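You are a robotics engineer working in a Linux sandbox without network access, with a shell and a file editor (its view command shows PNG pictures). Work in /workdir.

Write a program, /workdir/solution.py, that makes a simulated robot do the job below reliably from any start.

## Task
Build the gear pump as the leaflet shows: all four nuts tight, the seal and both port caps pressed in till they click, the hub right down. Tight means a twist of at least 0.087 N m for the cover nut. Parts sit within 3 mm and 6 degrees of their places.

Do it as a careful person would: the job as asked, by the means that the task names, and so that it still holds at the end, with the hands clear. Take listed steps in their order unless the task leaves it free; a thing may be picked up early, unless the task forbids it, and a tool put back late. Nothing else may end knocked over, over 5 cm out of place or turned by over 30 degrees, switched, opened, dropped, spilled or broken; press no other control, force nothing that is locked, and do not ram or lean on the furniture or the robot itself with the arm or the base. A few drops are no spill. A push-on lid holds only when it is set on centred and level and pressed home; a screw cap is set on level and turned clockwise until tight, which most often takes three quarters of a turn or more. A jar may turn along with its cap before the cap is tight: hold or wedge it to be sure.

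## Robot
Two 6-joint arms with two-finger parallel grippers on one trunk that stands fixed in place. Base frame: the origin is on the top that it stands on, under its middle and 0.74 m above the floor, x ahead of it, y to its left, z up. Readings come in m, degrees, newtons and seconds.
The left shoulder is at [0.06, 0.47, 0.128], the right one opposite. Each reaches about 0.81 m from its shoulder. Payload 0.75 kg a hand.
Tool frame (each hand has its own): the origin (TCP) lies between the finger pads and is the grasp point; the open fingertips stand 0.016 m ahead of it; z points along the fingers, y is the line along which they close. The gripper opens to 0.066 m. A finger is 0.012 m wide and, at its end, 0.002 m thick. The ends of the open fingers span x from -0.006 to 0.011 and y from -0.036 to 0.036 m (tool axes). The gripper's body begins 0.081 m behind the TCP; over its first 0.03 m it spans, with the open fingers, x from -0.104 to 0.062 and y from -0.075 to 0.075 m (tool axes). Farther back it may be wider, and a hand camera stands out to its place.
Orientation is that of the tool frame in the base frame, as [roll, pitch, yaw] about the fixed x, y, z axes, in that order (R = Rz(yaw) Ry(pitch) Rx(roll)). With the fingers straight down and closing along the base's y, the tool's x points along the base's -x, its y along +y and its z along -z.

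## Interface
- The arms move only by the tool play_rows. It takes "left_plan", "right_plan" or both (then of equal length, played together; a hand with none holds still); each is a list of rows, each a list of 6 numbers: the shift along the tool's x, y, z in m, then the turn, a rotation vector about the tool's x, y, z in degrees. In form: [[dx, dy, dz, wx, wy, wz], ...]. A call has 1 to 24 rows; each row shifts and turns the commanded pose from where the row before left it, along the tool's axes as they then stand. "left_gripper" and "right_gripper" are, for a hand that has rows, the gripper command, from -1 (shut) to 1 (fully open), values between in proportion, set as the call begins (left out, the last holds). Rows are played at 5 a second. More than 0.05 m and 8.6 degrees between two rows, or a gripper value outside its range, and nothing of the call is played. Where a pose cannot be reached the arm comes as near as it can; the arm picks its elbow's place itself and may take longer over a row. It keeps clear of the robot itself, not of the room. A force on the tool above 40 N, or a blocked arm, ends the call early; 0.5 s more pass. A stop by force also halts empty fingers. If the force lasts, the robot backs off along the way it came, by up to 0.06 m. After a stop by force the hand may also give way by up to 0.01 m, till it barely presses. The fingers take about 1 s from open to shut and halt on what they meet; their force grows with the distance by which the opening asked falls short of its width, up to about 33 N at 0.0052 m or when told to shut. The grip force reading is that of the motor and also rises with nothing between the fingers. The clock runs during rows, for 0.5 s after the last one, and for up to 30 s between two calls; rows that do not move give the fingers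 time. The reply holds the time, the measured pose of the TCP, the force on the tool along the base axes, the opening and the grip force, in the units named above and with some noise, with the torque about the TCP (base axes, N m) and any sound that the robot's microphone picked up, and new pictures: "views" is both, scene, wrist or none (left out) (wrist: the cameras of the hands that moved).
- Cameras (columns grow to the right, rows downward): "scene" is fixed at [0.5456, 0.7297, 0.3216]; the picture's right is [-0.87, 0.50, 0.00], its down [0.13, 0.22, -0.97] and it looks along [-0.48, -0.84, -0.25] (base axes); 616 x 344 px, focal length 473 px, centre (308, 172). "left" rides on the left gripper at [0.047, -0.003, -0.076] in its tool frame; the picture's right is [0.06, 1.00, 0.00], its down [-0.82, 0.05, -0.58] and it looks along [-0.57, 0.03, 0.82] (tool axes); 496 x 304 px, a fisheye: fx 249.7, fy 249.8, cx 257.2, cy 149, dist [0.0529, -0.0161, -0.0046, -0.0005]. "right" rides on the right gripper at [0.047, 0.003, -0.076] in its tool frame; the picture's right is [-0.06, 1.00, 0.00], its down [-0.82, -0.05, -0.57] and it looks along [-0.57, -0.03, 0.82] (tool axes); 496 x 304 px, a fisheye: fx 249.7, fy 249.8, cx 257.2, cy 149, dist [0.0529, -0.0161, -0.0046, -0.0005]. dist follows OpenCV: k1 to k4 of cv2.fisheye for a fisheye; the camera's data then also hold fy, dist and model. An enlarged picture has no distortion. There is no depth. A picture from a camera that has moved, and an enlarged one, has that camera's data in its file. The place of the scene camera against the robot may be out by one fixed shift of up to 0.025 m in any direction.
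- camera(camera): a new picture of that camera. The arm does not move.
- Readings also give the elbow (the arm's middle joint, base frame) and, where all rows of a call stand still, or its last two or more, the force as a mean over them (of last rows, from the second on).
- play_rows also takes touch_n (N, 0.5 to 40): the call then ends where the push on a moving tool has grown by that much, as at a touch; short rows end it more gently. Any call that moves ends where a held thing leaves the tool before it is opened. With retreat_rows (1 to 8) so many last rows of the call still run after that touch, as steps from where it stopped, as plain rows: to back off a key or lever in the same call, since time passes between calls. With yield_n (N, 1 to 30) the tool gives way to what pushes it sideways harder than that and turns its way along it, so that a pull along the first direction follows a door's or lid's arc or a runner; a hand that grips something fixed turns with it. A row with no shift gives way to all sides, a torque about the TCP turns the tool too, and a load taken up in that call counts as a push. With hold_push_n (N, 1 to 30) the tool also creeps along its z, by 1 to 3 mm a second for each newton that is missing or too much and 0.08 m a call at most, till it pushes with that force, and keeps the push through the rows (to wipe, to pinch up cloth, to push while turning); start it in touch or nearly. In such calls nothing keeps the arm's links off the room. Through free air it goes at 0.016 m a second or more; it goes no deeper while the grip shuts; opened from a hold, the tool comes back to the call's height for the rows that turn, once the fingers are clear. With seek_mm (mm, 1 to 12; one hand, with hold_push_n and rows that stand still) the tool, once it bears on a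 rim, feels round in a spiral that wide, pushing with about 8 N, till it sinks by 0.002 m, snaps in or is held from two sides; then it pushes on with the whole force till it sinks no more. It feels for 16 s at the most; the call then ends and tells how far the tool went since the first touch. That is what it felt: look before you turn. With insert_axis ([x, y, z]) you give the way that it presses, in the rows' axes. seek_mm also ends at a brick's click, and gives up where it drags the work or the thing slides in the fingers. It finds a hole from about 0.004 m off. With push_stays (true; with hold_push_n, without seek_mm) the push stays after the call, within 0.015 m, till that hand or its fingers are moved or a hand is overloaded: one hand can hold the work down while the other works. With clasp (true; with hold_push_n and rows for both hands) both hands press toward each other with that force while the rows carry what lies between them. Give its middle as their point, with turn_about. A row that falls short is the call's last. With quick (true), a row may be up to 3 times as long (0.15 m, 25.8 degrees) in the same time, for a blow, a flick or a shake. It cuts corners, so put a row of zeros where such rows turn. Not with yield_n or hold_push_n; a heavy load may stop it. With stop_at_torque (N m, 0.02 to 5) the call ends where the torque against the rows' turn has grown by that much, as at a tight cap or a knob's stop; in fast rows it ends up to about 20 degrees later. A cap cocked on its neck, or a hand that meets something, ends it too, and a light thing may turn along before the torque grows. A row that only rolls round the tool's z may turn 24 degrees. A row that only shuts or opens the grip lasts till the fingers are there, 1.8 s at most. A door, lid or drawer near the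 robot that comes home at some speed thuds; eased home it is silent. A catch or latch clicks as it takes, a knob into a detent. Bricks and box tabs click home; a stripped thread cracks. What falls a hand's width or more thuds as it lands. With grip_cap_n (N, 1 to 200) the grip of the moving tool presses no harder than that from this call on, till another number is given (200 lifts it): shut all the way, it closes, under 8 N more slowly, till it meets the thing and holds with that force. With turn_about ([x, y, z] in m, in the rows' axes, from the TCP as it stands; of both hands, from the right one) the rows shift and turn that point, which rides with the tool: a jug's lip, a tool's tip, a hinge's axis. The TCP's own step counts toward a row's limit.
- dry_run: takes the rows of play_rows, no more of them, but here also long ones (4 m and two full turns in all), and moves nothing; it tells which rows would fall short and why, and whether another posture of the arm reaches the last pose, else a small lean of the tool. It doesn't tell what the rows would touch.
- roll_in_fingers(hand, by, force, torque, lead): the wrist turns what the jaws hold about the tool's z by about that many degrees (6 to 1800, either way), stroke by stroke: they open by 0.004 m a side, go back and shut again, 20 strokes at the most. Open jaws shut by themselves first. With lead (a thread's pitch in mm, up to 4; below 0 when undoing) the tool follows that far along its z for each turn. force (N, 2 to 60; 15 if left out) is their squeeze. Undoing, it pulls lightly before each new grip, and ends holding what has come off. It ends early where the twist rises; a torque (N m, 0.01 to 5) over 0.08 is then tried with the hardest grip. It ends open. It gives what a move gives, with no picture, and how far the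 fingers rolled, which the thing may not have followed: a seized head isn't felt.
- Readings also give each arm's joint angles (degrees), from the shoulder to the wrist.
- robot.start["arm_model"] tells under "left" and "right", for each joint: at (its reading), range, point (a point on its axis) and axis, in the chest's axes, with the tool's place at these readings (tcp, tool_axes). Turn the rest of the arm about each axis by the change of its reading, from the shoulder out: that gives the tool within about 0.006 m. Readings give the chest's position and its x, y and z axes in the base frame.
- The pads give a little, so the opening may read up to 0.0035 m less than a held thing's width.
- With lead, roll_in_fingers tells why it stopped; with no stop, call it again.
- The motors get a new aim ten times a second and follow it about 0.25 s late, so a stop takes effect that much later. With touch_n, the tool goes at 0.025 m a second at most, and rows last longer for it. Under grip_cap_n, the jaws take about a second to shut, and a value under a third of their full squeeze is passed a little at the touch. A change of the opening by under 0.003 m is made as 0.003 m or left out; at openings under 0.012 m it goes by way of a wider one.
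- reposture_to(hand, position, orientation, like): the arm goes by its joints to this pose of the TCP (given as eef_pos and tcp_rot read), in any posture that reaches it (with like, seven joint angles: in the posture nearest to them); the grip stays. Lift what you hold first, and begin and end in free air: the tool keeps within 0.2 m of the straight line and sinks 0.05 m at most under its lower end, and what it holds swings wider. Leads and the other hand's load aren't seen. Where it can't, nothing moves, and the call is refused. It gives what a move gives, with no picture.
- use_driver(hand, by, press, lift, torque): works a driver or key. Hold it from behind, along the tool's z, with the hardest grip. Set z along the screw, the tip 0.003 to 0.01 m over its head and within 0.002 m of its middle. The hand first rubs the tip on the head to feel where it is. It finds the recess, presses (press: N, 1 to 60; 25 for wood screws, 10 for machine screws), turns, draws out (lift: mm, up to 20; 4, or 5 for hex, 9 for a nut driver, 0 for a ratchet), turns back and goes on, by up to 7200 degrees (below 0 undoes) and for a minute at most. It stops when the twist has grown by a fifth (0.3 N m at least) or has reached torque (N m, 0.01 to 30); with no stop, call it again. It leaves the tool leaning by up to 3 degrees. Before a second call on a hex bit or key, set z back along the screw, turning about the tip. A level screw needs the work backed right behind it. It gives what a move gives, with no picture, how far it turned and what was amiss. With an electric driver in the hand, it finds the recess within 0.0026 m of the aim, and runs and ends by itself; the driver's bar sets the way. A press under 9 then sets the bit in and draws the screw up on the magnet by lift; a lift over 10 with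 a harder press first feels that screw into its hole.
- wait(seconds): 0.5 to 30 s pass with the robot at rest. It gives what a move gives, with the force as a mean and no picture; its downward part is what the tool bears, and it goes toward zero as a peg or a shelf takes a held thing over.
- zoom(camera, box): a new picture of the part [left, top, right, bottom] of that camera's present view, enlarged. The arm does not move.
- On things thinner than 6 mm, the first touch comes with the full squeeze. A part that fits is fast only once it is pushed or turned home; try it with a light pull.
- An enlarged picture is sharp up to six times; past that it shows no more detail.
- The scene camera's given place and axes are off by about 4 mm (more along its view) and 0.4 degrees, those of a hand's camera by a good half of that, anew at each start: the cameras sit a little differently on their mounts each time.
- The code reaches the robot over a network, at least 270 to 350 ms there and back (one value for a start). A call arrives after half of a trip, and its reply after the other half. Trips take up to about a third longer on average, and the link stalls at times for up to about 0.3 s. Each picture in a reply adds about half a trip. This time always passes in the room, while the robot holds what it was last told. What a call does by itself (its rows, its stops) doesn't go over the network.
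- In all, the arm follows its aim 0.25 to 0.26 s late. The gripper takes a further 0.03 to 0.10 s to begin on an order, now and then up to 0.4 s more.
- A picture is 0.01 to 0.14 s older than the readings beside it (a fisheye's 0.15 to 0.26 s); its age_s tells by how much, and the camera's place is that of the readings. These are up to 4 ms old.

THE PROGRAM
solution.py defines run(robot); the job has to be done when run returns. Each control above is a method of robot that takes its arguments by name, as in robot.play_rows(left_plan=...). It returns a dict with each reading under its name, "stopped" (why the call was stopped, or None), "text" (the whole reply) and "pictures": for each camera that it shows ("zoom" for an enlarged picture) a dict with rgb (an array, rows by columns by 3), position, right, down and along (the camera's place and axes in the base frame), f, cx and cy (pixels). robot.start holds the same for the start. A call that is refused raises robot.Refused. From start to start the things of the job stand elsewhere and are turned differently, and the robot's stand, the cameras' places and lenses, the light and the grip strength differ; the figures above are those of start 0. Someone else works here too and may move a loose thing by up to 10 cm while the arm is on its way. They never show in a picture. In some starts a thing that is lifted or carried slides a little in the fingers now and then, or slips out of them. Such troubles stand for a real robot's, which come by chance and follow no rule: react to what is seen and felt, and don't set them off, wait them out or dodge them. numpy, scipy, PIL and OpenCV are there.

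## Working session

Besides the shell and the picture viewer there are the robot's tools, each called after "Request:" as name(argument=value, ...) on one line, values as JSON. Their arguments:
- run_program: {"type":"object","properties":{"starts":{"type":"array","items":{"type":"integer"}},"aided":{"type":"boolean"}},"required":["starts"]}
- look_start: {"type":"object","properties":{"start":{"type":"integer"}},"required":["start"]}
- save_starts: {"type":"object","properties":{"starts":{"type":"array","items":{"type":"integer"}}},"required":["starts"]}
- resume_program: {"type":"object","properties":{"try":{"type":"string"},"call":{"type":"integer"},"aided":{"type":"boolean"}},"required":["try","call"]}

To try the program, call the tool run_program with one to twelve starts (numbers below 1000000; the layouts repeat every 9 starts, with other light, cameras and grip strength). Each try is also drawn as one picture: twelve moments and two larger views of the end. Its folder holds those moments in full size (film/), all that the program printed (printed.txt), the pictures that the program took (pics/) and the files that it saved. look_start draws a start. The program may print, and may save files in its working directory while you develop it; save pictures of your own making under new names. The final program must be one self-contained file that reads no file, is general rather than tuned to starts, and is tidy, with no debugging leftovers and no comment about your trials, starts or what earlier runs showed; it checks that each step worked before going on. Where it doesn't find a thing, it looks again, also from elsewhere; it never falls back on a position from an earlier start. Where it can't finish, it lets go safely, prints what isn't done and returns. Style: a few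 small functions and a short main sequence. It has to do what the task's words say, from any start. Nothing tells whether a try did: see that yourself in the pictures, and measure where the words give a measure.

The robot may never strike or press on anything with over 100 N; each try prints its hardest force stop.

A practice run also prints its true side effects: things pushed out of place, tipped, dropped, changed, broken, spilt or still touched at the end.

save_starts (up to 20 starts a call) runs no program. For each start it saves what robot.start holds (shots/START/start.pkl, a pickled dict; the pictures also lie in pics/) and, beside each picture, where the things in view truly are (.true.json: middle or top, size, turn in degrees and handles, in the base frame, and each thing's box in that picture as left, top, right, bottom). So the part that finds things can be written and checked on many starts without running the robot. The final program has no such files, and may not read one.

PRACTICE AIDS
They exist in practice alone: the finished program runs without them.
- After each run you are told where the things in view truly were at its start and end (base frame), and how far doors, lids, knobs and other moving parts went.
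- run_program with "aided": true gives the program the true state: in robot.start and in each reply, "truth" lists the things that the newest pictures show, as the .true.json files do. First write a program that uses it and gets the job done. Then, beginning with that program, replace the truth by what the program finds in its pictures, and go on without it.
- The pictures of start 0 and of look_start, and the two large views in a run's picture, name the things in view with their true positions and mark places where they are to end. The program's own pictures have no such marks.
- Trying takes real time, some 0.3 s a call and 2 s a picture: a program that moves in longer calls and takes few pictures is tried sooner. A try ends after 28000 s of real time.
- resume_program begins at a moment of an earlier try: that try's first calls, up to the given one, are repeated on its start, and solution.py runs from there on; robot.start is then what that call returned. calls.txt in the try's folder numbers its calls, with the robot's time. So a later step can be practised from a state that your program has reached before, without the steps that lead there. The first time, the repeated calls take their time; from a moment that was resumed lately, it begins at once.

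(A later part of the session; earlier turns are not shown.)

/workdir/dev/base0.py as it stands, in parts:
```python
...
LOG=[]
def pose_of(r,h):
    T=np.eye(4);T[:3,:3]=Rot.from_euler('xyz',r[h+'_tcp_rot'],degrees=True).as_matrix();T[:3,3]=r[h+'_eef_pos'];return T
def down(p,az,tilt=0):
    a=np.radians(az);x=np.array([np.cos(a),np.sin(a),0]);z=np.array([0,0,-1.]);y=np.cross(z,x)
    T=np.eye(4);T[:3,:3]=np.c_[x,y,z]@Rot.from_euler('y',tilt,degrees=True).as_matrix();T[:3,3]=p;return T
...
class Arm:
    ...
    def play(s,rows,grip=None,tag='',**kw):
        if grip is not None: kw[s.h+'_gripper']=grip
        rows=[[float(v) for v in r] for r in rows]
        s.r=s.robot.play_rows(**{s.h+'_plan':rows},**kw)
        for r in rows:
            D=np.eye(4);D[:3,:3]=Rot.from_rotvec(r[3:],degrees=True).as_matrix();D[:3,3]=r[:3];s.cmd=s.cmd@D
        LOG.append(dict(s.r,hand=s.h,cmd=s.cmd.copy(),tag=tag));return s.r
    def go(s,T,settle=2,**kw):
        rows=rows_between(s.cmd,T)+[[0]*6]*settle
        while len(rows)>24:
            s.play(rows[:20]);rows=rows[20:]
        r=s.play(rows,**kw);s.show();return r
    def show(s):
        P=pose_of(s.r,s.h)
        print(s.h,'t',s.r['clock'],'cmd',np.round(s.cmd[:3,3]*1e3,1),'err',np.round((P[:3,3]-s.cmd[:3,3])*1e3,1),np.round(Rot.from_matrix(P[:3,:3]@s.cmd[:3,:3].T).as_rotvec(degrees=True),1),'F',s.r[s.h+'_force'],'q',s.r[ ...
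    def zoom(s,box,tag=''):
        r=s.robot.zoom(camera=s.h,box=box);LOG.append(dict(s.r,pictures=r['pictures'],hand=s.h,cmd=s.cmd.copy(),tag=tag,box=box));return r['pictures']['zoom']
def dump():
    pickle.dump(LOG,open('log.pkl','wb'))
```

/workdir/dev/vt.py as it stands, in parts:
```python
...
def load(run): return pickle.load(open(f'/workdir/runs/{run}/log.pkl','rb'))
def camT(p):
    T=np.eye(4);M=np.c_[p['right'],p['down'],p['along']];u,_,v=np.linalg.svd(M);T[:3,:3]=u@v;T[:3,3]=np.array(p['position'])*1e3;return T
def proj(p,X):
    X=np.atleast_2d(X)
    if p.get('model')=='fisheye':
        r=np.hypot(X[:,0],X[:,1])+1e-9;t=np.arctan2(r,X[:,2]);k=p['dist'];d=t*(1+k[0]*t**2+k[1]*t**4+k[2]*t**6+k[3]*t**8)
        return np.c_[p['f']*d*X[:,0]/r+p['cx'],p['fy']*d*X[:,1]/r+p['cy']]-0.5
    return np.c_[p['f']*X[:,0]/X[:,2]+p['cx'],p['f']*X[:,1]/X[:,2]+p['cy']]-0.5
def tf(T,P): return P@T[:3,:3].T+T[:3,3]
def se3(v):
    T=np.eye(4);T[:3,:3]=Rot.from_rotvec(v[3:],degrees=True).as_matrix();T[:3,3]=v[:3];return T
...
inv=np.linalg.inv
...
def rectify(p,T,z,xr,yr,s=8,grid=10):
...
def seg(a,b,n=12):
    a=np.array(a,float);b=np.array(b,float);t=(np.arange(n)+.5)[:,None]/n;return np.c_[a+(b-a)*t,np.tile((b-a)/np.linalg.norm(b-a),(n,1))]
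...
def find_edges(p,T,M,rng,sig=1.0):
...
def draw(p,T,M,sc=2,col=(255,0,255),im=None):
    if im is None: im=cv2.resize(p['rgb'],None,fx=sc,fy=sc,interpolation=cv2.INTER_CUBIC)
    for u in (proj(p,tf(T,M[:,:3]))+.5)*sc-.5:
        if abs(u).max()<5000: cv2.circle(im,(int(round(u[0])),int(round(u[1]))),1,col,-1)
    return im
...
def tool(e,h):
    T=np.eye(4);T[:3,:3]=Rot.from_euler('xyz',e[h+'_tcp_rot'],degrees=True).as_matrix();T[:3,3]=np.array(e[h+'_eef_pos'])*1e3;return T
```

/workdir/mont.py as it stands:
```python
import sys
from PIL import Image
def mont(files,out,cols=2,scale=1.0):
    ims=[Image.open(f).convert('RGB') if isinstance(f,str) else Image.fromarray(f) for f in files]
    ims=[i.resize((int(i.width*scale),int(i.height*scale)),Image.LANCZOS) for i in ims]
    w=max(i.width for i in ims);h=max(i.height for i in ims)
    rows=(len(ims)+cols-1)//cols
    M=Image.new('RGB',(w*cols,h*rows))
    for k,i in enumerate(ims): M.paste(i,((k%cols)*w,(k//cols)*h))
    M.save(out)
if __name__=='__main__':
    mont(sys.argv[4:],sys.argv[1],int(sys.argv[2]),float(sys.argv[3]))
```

View /workdir/pics/a.png

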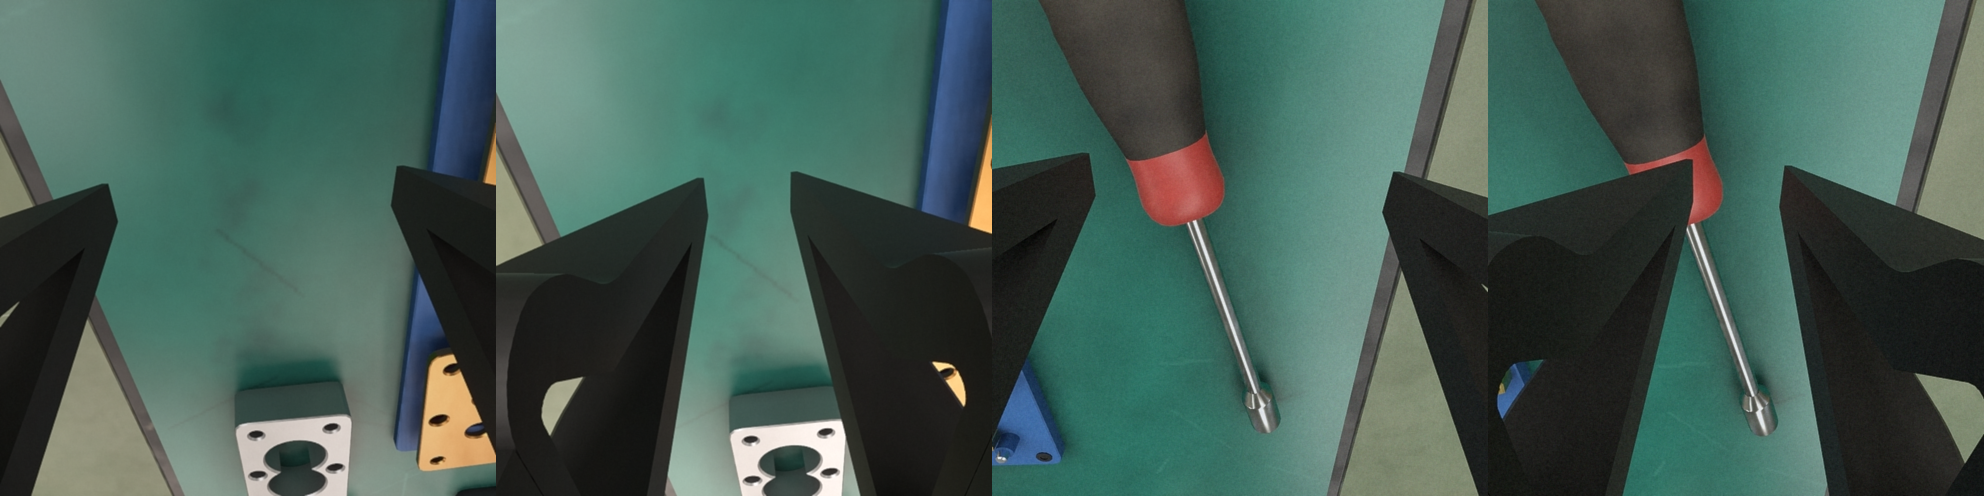

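```bash
cd /workdir/dev; cat > c2.py <<'E'
from vt import *
out=pickle.load(open('/tmp/cal0.pkl','rb'));L9=load('009_start0')
def fing(q,w):
    M=[]
    for sg in(1,-1):
        y=w/2+q['y0'];z=q['zt'];dz=q['dz']
        M+=[seg([q['xa']+1,sg*y,z],[q['xb']-1,sg*y,z+dz],6),seg([q['xa']-q['k1']*2,sg*(y+q['k0']*2),z-2],[q['xa']-q['k1']*35,sg*(y+q['k0']*35),z-35],14),
            seg([q['xb']+q['k2']*1,sg*(y+q['t']+q['k3']*1),z+dz-1],[q['xb']+q['k2']*30,sg*(y+q['t']+q['k3']*30),z+dz-30],14),seg([q['xb'],sg*(y+.5),z+dz],[q['xb'],sg*(y+q['t']-.3),z+dz],2)]
    return np.vstack(M)
fq=dict(y0=0,zt=16,xa=-3,xb=6,k0=.05,k1=.17,k2=.3,k3=.4,t=1.8,dz=0);fr=list(fq);x0=np.array(list(fq.values()));ims=[]
for h in('right','left'):
    Fs=[e for e in L9 if e.get('tag')=='finger' and e['hand']==h];T=inv(out[h][2])
    pick={'right':[(0,[(107,184),(117,221),(397,166),(391,204),(100,184),(0,232),(405,166),(495,183)]),(2,[(703-496,178),(707-496,214),(791-496,172),(790-496,210),(200,178),(44,247),(302,172),(495,228)])]}.get(h)
    if pick:
        def g(x):
            q=dict(zip(fr,x[1:]));r=[];TT=T@se3([0,x[0],0,0,0,0])
            for i,uv in pick:
                p=Fs[i]['pictures']['zoom'];w=Fs[i][h+'_gripper_width']*1e3;uv=np.array(uv,float);y=w/2+q['y0'];z=q['zt']
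                r.append((proj(p,tf(TT,np.array([[q['xb'],-y,z+q['dz']],[q['xa'],-y,z],[q['xb'],y,z+q['dz']],[q['xa'],y,z]])))-uv[:4]).ravel())
                M=fing(q,w)
                for k,a in((4,56),(5,56),(6,20),(7,20)):
                    u=proj(p,tf(TT,M[[a,a+13],:3]));d=(u[1]-u[0])/np.linalg.norm(u[1]-u[0]);r.append([d[0]*(uv[k]-u[0])[1]-d[1]*(uv[k]-u[0])[0]])
            return np.r_[np.concatenate(r),(x[1:]-x0)*[1,.3,.3,.3,3,3,3,3,1,1]]
        s=least_squares(g,np.r_[0,x0]);fq=dict(zip(fr,s.x[1:]));T=T@se3([0,s.x[0],0,0,0,0]);print(s.x,s.fun.std())
    else:
        best=max(((np.sum(find_edges(Fs[0]['pictures']['zoom'],T,fing(fq,66),3)[2]),0),));T=T@se3([-2.5,0,-5,0,0,0])
    for rng in(20,12,8,4,2,2) if h=='left' else (4,3,2,2):
        obs=[find_edges(e['pictures']['zoom'],T,fing(fq,e[h+'_gripper_width']*1e3),rng) for e in Fs[:3]]
        def g(x):
            q=dict(zip(fr,x[3:])) if h=='right' else fq;D=se3(np.r_[x[:3]*([0,1,0] if h=='right' else 1),0,0,0])
            return np.r_[np.concatenate([(((proj(e['pictures']['zoom'],tf(T@D,fing(q,e[h+'_gripper_width']*1e3)[:,:3]))-o[0])*o[1]).sum(1))[o[2]] for e,o in zip(Fs,obs)]),x[:3]*.001,(x[3:]-x0)*.05]
        s=least_squares(g,np.r_[0,0,0,list(fq.values())],loss='cauchy',f_scale=rng/4)
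        if h=='right': fq=dict(zip(fr,s.x[3:]))
        T=T@se3(np.r_[s.x[:3],0,0,0])
    print('finger',np.median(abs(s.fun)),{k:round(float(v),3) for k,v in fq.items()},'cam',inv(T)[:3,3])
    ims+=[draw(e['pictures']['zoom'],T,fing(fq,e[h+'_gripper_width']*1e3),1) for e in Fs[::2]]
mont(ims,'../pics/a.png',4)
E
python3 c2.py
```

```text
[ 0.    0.05 16.4  -2.53  7.07  0.05  0.17 -0.14  1.34  1.76 -0.2 ] 1.7597374430282484
finger 0.1558468670955051 {'y0': -0.067, 'zt': 16.404, 'xa': -2.789, 'xb': 7.197, 'k0': 0.099, 'k1': 0.357, 'k2': 0.414, 'k3': -0.45, 't': 1.37, 'dz': -0.167} cam [ 46.83   1.13 -78.42]
finger 0.8752725440066342 {'y0': -0.067, 'zt': 16.404, 'xa': -2.789, 'xb': 7.197, 'k0': 0.099, 'k1': 0.357, 'k2': 0.414, 'k3': -0.45, 't': 1.37, 'dz': -0.167} cam [ 44.31  -2.21 -66.95]
```

View /workdir/pics/a.png

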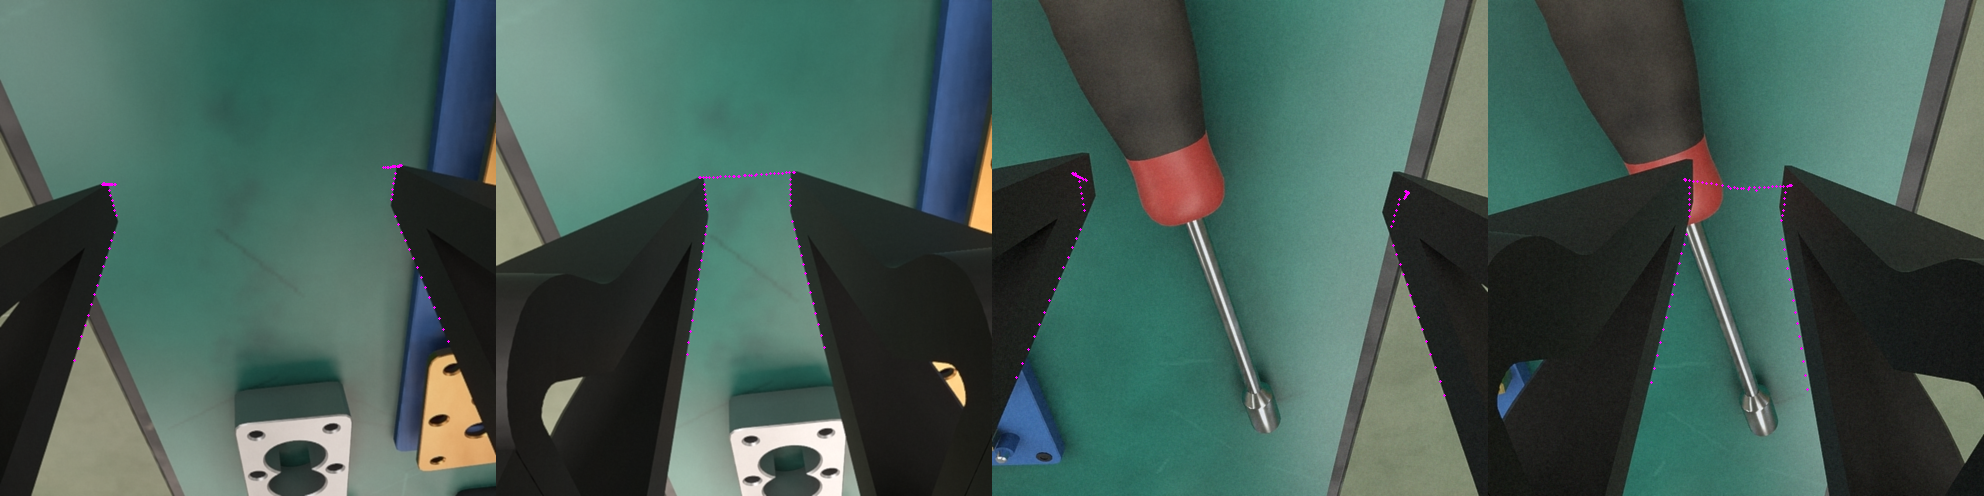

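```bash
cd /workdir; cat > dev/t7.py <<'E'
def run(robot):
    LOG.append(robot.start)
    def sz(n,b):
        r=robot.zoom(camera='scene',box=b);LOG.append(dict(A.r,pictures=r['pictures'],tag=n,hand='scene'))
    try:
        A=Arm(robot,'left')
        A.go(down([0.31,0.32,0.24],60),grip=-1,settle=8);sz('x',[220,60,400,180]);sz('xall',[120,0,500,200])
        A.go(down([0.31,0.32,0.24],150));sz('y',[220,60,400,180])
        A.go(down([0.31,0.32,0.14],150));sz('yall',[80,0,540,290])
        A.go(down([0.31,0.32,0.14],60),grip=1);sz('xall',[80,0,540,290])
        P=pose_of(A.r,'left')
        r=robot.reposture_to(hand='left',position=[0.31,0.32,0.15],orientation=[180,0,-120]);print(r['text'])
        A.r=r;A.cmd=down([0.31,0.32,0.15],-120);A.cmd[:3,:3]=Rot.from_euler('xyz',[180,0,-120],degrees=True).as_matrix();A.show()
        A.play([[0]*6]*3);A.show()
        r=robot.reposture_to(hand='left',position=[0.31,0.32,0.155],orientation=[180,0,60],like=A.r['left_joint angles']);print(r['text'])
        A.r=r;A.cmd=down([0.31,0.32,0.155],60);A.show()
        r=robot.reposture_to(hand='left',position=[0.31,0.32,0.157],orientation=[180,0,60],like=A.r['left_joint angles'])
        A.r=r;A.cmd=down([0.31,0.32,0.157],60);A.show()
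        r=robot.dry_run(left_plan=[[0,0,0.01,0,0,0]]);print(r)
    finally:
        dump()
E
cat dev/base0.py dev/t7.py > solution.py
```

```text
(no output)
```

Request:
run_program(starts=[0])

```text
start 0: the program ran to its end; ended at 29 s after 15 calls; force stops 0; side effects: none; picture: runs/010_start0/film.png
truly, at the start (base frame, m): drive gear middle [0.069, -0.275, 0.045], turned 90.0 degrees; idler gear middle [0.069, -0.21, 0.027], turned 90.0 degrees; dowel pin middle [0.02, -0.242, 0.028], turned 90.0 degrees; wear plate middle [0.17, -0.299, 0.018], turned 90.0 degrees; dowel pin middle [0.02, -0.178, 0.028], turned 90.0 degrees; wear plate middle [0.175, -0.166, 0.018], turned 93.0 degrees; thick washer middle [0.123, 0.171, 0.018], turned 90.0 degrees; thick washer middle [0.123, 0.217, 0.018], turned 90.0 degrees; thick washer middle [0.123, 0.263, 0.018], turned 90.0 degrees; thick washer middle [0.123, 0.309, 0.018], turned 90.0 degrees; gear case middle [0.265, -0.132, 0.01], turned 88.0 degrees; front cover middle [0.063, 0.146, 0.01], turned 99.0 degrees; coupling hub middle [0.055, 0.271, 0.011], turned 113.0 degrees; cover nut middle [0.158, 0.177, 0.013], turned 84.0 degrees; cover nut middle [0.18, 0.223, 0.013], turned 81.0 degrees; cover nut middle [0.155, 0.273, 0.013], turned 91.0 degrees
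truly, at the end (base frame, m): drive gear middle [0.069, -0.275, 0.045], turned 90.0 degrees; idler gear middle [0.069, -0.21, 0.027], turned 90.0 degrees; dowel pin middle [0.02, -0.242, 0.028], turned 90.0 degrees; wear plate middle [0.17, -0.299, 0.018], turned 90.0 degrees; dowel pin middle [0.02, -0.178, 0.028], turned 90.0 degrees; wear plate middle [0.175, -0.166, 0.018], turned 93.0 degrees; thick washer middle [0.123, 0.171, 0.018], turned 90.0 degrees; thick washer middle [0.123, 0.217, 0.018], turned 90.0 degrees; thick washer middle [0.123, 0.263, 0.018], turned 90.0 degrees; thick washer middle [0.123, 0.309, 0.018], turned 90.0 degrees; gear case middle [0.265, -0.132, 0.01], turned 88.0 degrees; front cover middle [0.063, 0.146, 0.01], turned 99.0 degrees; coupling hub middle [0.055, 0.271, 0.011], turned 113.0 degrees; cover nut middle [0.158, 0.177, 0.013], turned 84.0 degrees; cover nut middle [0.18, 0.223, 0.013], turned 81.0 degrees; cover nut middle [0.155, 0.273, 0.013], turned 91.0 degrees
0 
left t 12.3 cmd [310. 320. 240.] err [0.5 0.9 0.6] [ 0.1 -0.1 -0.2] F [-0.1, 0.5, -0.5] q [30.9, -12.8, 0.0, 101.6, -0.1, 91.3, 0.6] w 0.0 
left t 15.0 cmd [310. 320. 140.] err [ 2.1 -0.2  3.6] [-0.1 -0.3 -0.2] F [0.5, 0.6, 2.2] q [30.9, -10.0, 0.0, 117.6, -0.1, 72.2, 0.6] w 0.0 
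left t 19.3 cmd [310. 320. 140.] err [ 1.8 -0.1  1.5] [-0.1 -0.4  0.7] F [0.6, 0.2, 1.8] q [30.9, -10.0, 0.0, 118.0, -0.1, 71.7, -88.5] w 0.0655 
clock: 23.1
left_eef_pos: [0.3063, 0.3223, 0.1426]
left_tcp_rot: [178.6, 0.1, -120.4]
left_force: [-1.8, 1.0, -2.3]
left_wrist_torque: [-0.01, -0.07, -0.08]
left_gripper_width: 0.0655
left_grasp_force: 0.1
left_joint angles: [30.9, -10.0, 0.0, 117.8, 0.0, 73.6, 90.5]
left_elbow: [0.0658, 0.467, 0.4342]
right_eef_pos: [0.3945, -0.4698, 0.202]
right_tcp_rot: [-179.8, -1.1, -179.5]
right_force: [0.4, -0.8, 0.9]
right_wrist_torque: [0.03, -0.02, 0.02]
right_gripper_width: 0.066
right_grasp_force: 0.1
right_joint angles: [0.2, -3.7, 0.0, 99.4, -0.2, 85.5, -0.3]
right_elbow: [0.1, -0.4701, 0.431]
chest position: [-0.0, 0.0, 0.128]
chest axes: [[1.0, 0.0, 0.0], [0.0, 1.0, 0.0], [0.0, 0.0, 1.0]]
left t 23.1 cmd [310. 320. 150.] err [-3.7  2.3 -7.4] [ 0.8  1.2 -0.4] F [-1.8, 1.0, -2.3] q [30.9, -10.0, 0.0, 117.8, 0.0, 73.6, 90.5] w 0.0655 
left t 24.6 cmd [310. 320. 150.] err [-3.5  2.1 -7.1] [ 0.7  1.1 -0.4] F [-2.3, 1.7, -2.6] q [30.9, -10.0, 0.0, 117.7, 0.0, 73.6, 90.5] w 0.0655 
clock: 27.9
left_eef_pos: [0.3063, 0.3228, 0.1465]
left_tcp_rot: [-178.2, -0.1, 60.7]
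left_force: [-0.6, 0.5, -3.3]
left_wrist_torque: [-0.05, -0.03, 0.06]
left_gripper_width: 0.0655
left_grasp_force: 0.0
left_joint angles: [30.9, -10.0, 0.0, 117.0, -0.1, 74.8, -88.3]
left_elbow: [0.0649, 0.4669, 0.434]
right_eef_pos: [0.3945, -0.4698, 0.202]
right_tcp_rot: [-179.8, -1.1, -179.5]
right_force: [0.7, 0.1, 0.7]
right_wrist_torque: [0.04, 0.0, 0.02]
right_gripper_width: 0.066
right_grasp_force: 0.0
right_joint angles: [0.2, -3.7, 0.0, 99.4, -0.2, 85.5, -0.3]
right_elbow: [0.1, -0.4701, 0.431]
chest position: [-0.0, 0.0, 0.128]
chest axes: [[1.0, 0.0, 0.0], [0.0, 1.0, 0.0], [0.0, 0.0, 1.0]]
left t 27.9 cmd [310. 320. 155.] err [-3.7  2.8 -8.5] [1.  1.5 0.7] F [-0.6, 0.5, -3.3] q [30.9, -10.0, 0.0, 117.0, -0.1, 74.8, -88.3] w 0.0655 
left t 29.0 cmd [310. 320. 157.] err [-3.2  2.5 -9.4] [1.  1.5 0.7] F [-1.3, 0.9, -3.1] q [30.9, -10.0, 0.0, 116.8, -0.1, 75.0, -88.4] w 0.0655 
{'stopped': None, 'text': 'every row is in reach', 'every row is in reach': '', 'pictures': {}}
```

```bash
cd /workdir/dev; grep "^left t\|stopp\|went\|postur" ../runs/010_start0/printed.txt | cut -c1-250; cat ../runs/010_start0/calls.txt | tail -6; python3 - <<'E'
from vt import *
L=load('010_start0');ims=[]
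for e in L:
    if 'zoom' in e.get('pictures',{}):
        p=e['pictures']['zoom'];T=inv(camT(p))@tool(e,'left')
        if e['tag'] in 'xy':
            R=np.eye(4);R[:3,:3]=np.array([[0,1,0],[0,0,-1],[-1,0,0]]).T if e['tag']=='x' else np.array([[1,0,0],[0,0,-1],[0,1,0]]).T
            ims.append(rectify(p,T@R,0,(-45,45),(-35,70),5))
        else: ims.append(p['rgb'])
mont([ims[0],ims[2],ims[3],ims[4]],'../pics/a.png',4,.8)
E
```

```text
left t 7.6 cmd [310. 320. 240.] err [0.8 0.5 1.4] [-0.1 -0.4  0.3] F [-0.5, 0.8, 0.7] q [30.8, -12.9, 0.0, 101.5, -0.1, 91.0, -88.9] w 0.0 
left t 12.3 cmd [310. 320. 240.] err [0.5 0.9 0.6] [ 0.1 -0.1 -0.2] F [-0.1, 0.5, -0.5] q [30.9, -12.8, 0.0, 101.6, -0.1, 91.3, 0.6] w 0.0 
left t 15.0 cmd [310. 320. 140.] err [ 2.1 -0.2  3.6] [-0.1 -0.3 -0.2] F [0.5, 0.6, 2.2] q [30.9, -10.0, 0.0, 117.6, -0.1, 72.2, 0.6] w 0.0 
left t 19.3 cmd [310. 320. 140.] err [ 1.8 -0.1  1.5] [-0.1 -0.4  0.7] F [0.6, 0.2, 1.8] q [30.9, -10.0, 0.0, 118.0, -0.1, 71.7, -88.5] w 0.0655 
left t 23.1 cmd [310. 320. 150.] err [-3.7  2.3 -7.4] [ 0.8  1.2 -0.4] F [-1.8, 1.0, -2.3] q [30.9, -10.0, 0.0, 117.8, 0.0, 73.6, 90.5] w 0.0655 
left t 24.6 cmd [310. 320. 150.] err [-3.5  2.1 -7.1] [ 0.7  1.1 -0.4] F [-2.3, 1.7, -2.6] q [30.9, -10.0, 0.0, 117.7, 0.0, 73.6, 90.5] w 0.0655 
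left t 27.9 cmd [310. 320. 155.] err [-3.7  2.8 -8.5] [1.  1.5 0.7] F [-0.6, 0.5, -3.3] q [30.9, -10.0, 0.0, 117.0, -0.1, 74.8, -88.3] w 0.0655 
left t 29.0 cmd [310. 320. 157.] err [-3.2  2.5 -9.4] [1.  1.5 0.7] F [-1.3, 0.9, -3.1] q [30.9, -10.0, 0.0, 116.8, -0.1, 75.0, -88.4] w 0.0655 
{'stopped': None, 'text': 'every row is in reach', 'every row is in reach': '', 'pictures': {}}
10 19.6 s zoom
11 23.1 s reposture_to
12 24.6 s play_rows
13 27.9 s reposture_to
14 29.0 s reposture_to
15 29.3 s dry_run
```

View /workdir/pics/a.png

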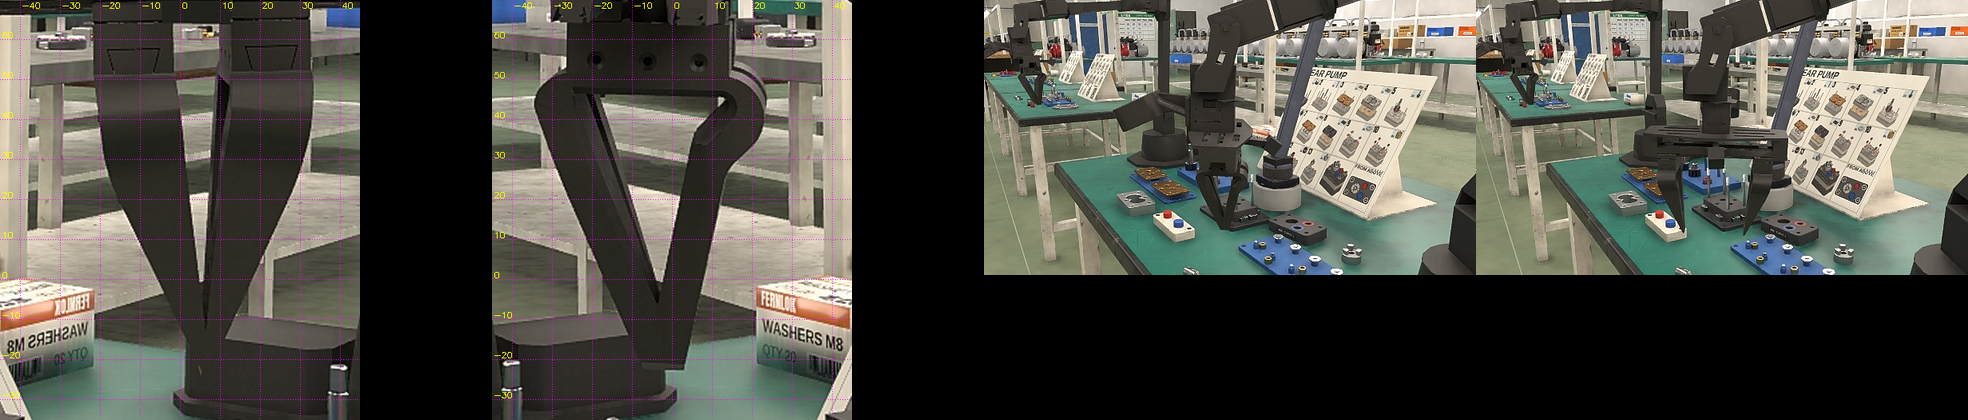

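```bash
cd /workdir; ls; ls dev runs; cat dev/base0.py; cat dev/kin0.py
```

```text
dev
mont.py
pics
runs
shots
solution.py
start0
dev:
base0.py
c1.py
c2.py
g1.py
g2.py
g3.py
g4.py
k1.py
k2.py
k3.py
kin0.py
t1.py
t2.py
t3.py
t4.py
t5.py
t6.py
t7.py
vt.py

runs:
002_start1
003_start0
004_start0
005_start7
006_start0
007_start3
008_start11
008_start12
009_start0
010_start0
import numpy as np, pickle, time
from scipy.spatial.transform import Rotation as Rot
LOG=[]
def pose_of(r,h):
    T=np.eye(4);T[:3,:3]=Rot.from_euler('xyz',r[h+'_tcp_rot'],degrees=True).as_matrix();T[:3,3]=r[h+'_eef_pos'];return T
def down(p,az,tilt=0):
    a=np.radians(az);x=np.array([np.cos(a),np.sin(a),0]);z=np.array([0,0,-1.]);y=np.cross(z,x)
    T=np.eye(4);T[:3,:3]=np.c_[x,y,z]@Rot.from_euler('y',tilt,degrees=True).as_matrix();T[:3,3]=p;return T
def rows_between(A,B,step=0.03,turn=7.0,n=None):
    w=Rot.from_matrix(A[:3,:3].T@B[:3,:3]).as_rotvec();d=B[:3,3]-A[:3,3]
    n=n or max(1,int(np.ceil(max(np.linalg.norm(d)/step,np.degrees(np.linalg.norm(w))/turn))))
    return [list((A[:3,:3]@Rot.from_rotvec(w*i/n).as_matrix()).T@d/n)+list(np.degrees(w)/n) for i in range(n)]
class Arm:
    def __init__(s,robot,h):
        s.robot=robot;s.h=h;s.r=robot.start;s.cmd=pose_of(s.r,h)
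    def play(s,rows,grip=None,tag='',**kw):
        if grip is not None: kw[s.h+'_gripper']=grip
        rows=[[float(v) for v in r] for r in rows]
        s.r=s.robot.play_rows(**{s.h+'_plan':rows},**kw)
        for r in rows:
            D=np.eye(4);D[:3,:3]=Rot.from_rotvec(r[3:],degrees=True).as_matrix();D[:3,3]=r[:3];s.cmd=s.cmd@D
        LOG.append(dict(s.r,hand=s.h,cmd=s.cmd.copy(),tag=tag));return s.r
    def go(s,T,settle=2,**kw):
        rows=rows_between(s.cmd,T)+[[0]*6]*settle
        while len(rows)>24:
            s.play(rows[:20]);rows=rows[20:]
        r=s.play(rows,**kw);s.show();return r
    def show(s):
        P=pose_of(s.r,s.h)
        print(s.h,'t',s.r['clock'],'cmd',np.round(s.cmd[:3,3]*1e3,1),'err',np.round((P[:3,3]-s.cmd[:3,3])*1e3,1),np.round(Rot.from_matrix(P[:3,:3]@s.cmd[:3,:3].T).as_rotvec(degrees=True),1),'F',s.r[s.h+'_force'],'q',s.r[s.h+'_joint angles'],'w',s.r[s.h+'_gripper_width'],s.r['stopped'] or '')
    def zoom(s,box,tag=''):
        r=s.robot.zoom(camera=s.h,box=box);LOG.append(dict(s.r,pictures=r['pictures'],hand=s.h,cmd=s.cmd.copy(),tag=tag,box=box));return r['pictures']['zoom']
def dump():
    pickle.dump(LOG,open('log.pkl','wb'))
J6=[0,1,3,4,5,6]
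def se3(v):
    T=np.eye(4);T[:3,:3]=Rot.from_rotvec(v[3:],degrees=True).as_matrix();T[:3,3]=v[:3];return T
class Kin:
    def __init__(s,start,h):
        m=start['arm_model'][h];s.q0=np.array(m['at'])[J6];s.pt=(np.array(m['point'])[J6]+start['chest position']);s.ax=np.array(m['axis'])[J6];s.ax/=np.linalg.norm(s.ax,axis=1)[:,None]
        s.T0=np.eye(4);u,_,v=np.linalg.svd(np.array(m['tool_axes']).T);s.T0[:3,:3]=u@v;s.T0[:3,3]=(np.array(m['tcp'])+start['chest position'])
    def fk(s,q,jac=False):
        T=np.eye(4);A=[];P=[]
        for a,p,d in zip(s.ax,s.pt,q-s.q0):
            A.append(T[:3,:3]@a);P.append(T[:3,:3]@p+T[:3,3]);D=se3(np.r_[0,0,0,a*d]);D[:3,3]=p-D[:3,:3]@p;T=T@D
        T=T@s.T0
        if jac: return T,np.vstack([np.radians(np.cross(A,T[:3,3]-np.array(P))).T,np.array(A).T])
        return T
    def ik(s,T,q):
        q=np.array(q,float)
        for _ in range(8):
            F,J=s.fk(q,True);q+=np.linalg.solve(J,np.r_[T[:3,3]-F[:3,3],Rot.from_matrix(T[:3,:3]@F[:3,:3].T).as_rotvec(degrees=True)])
        return q
```

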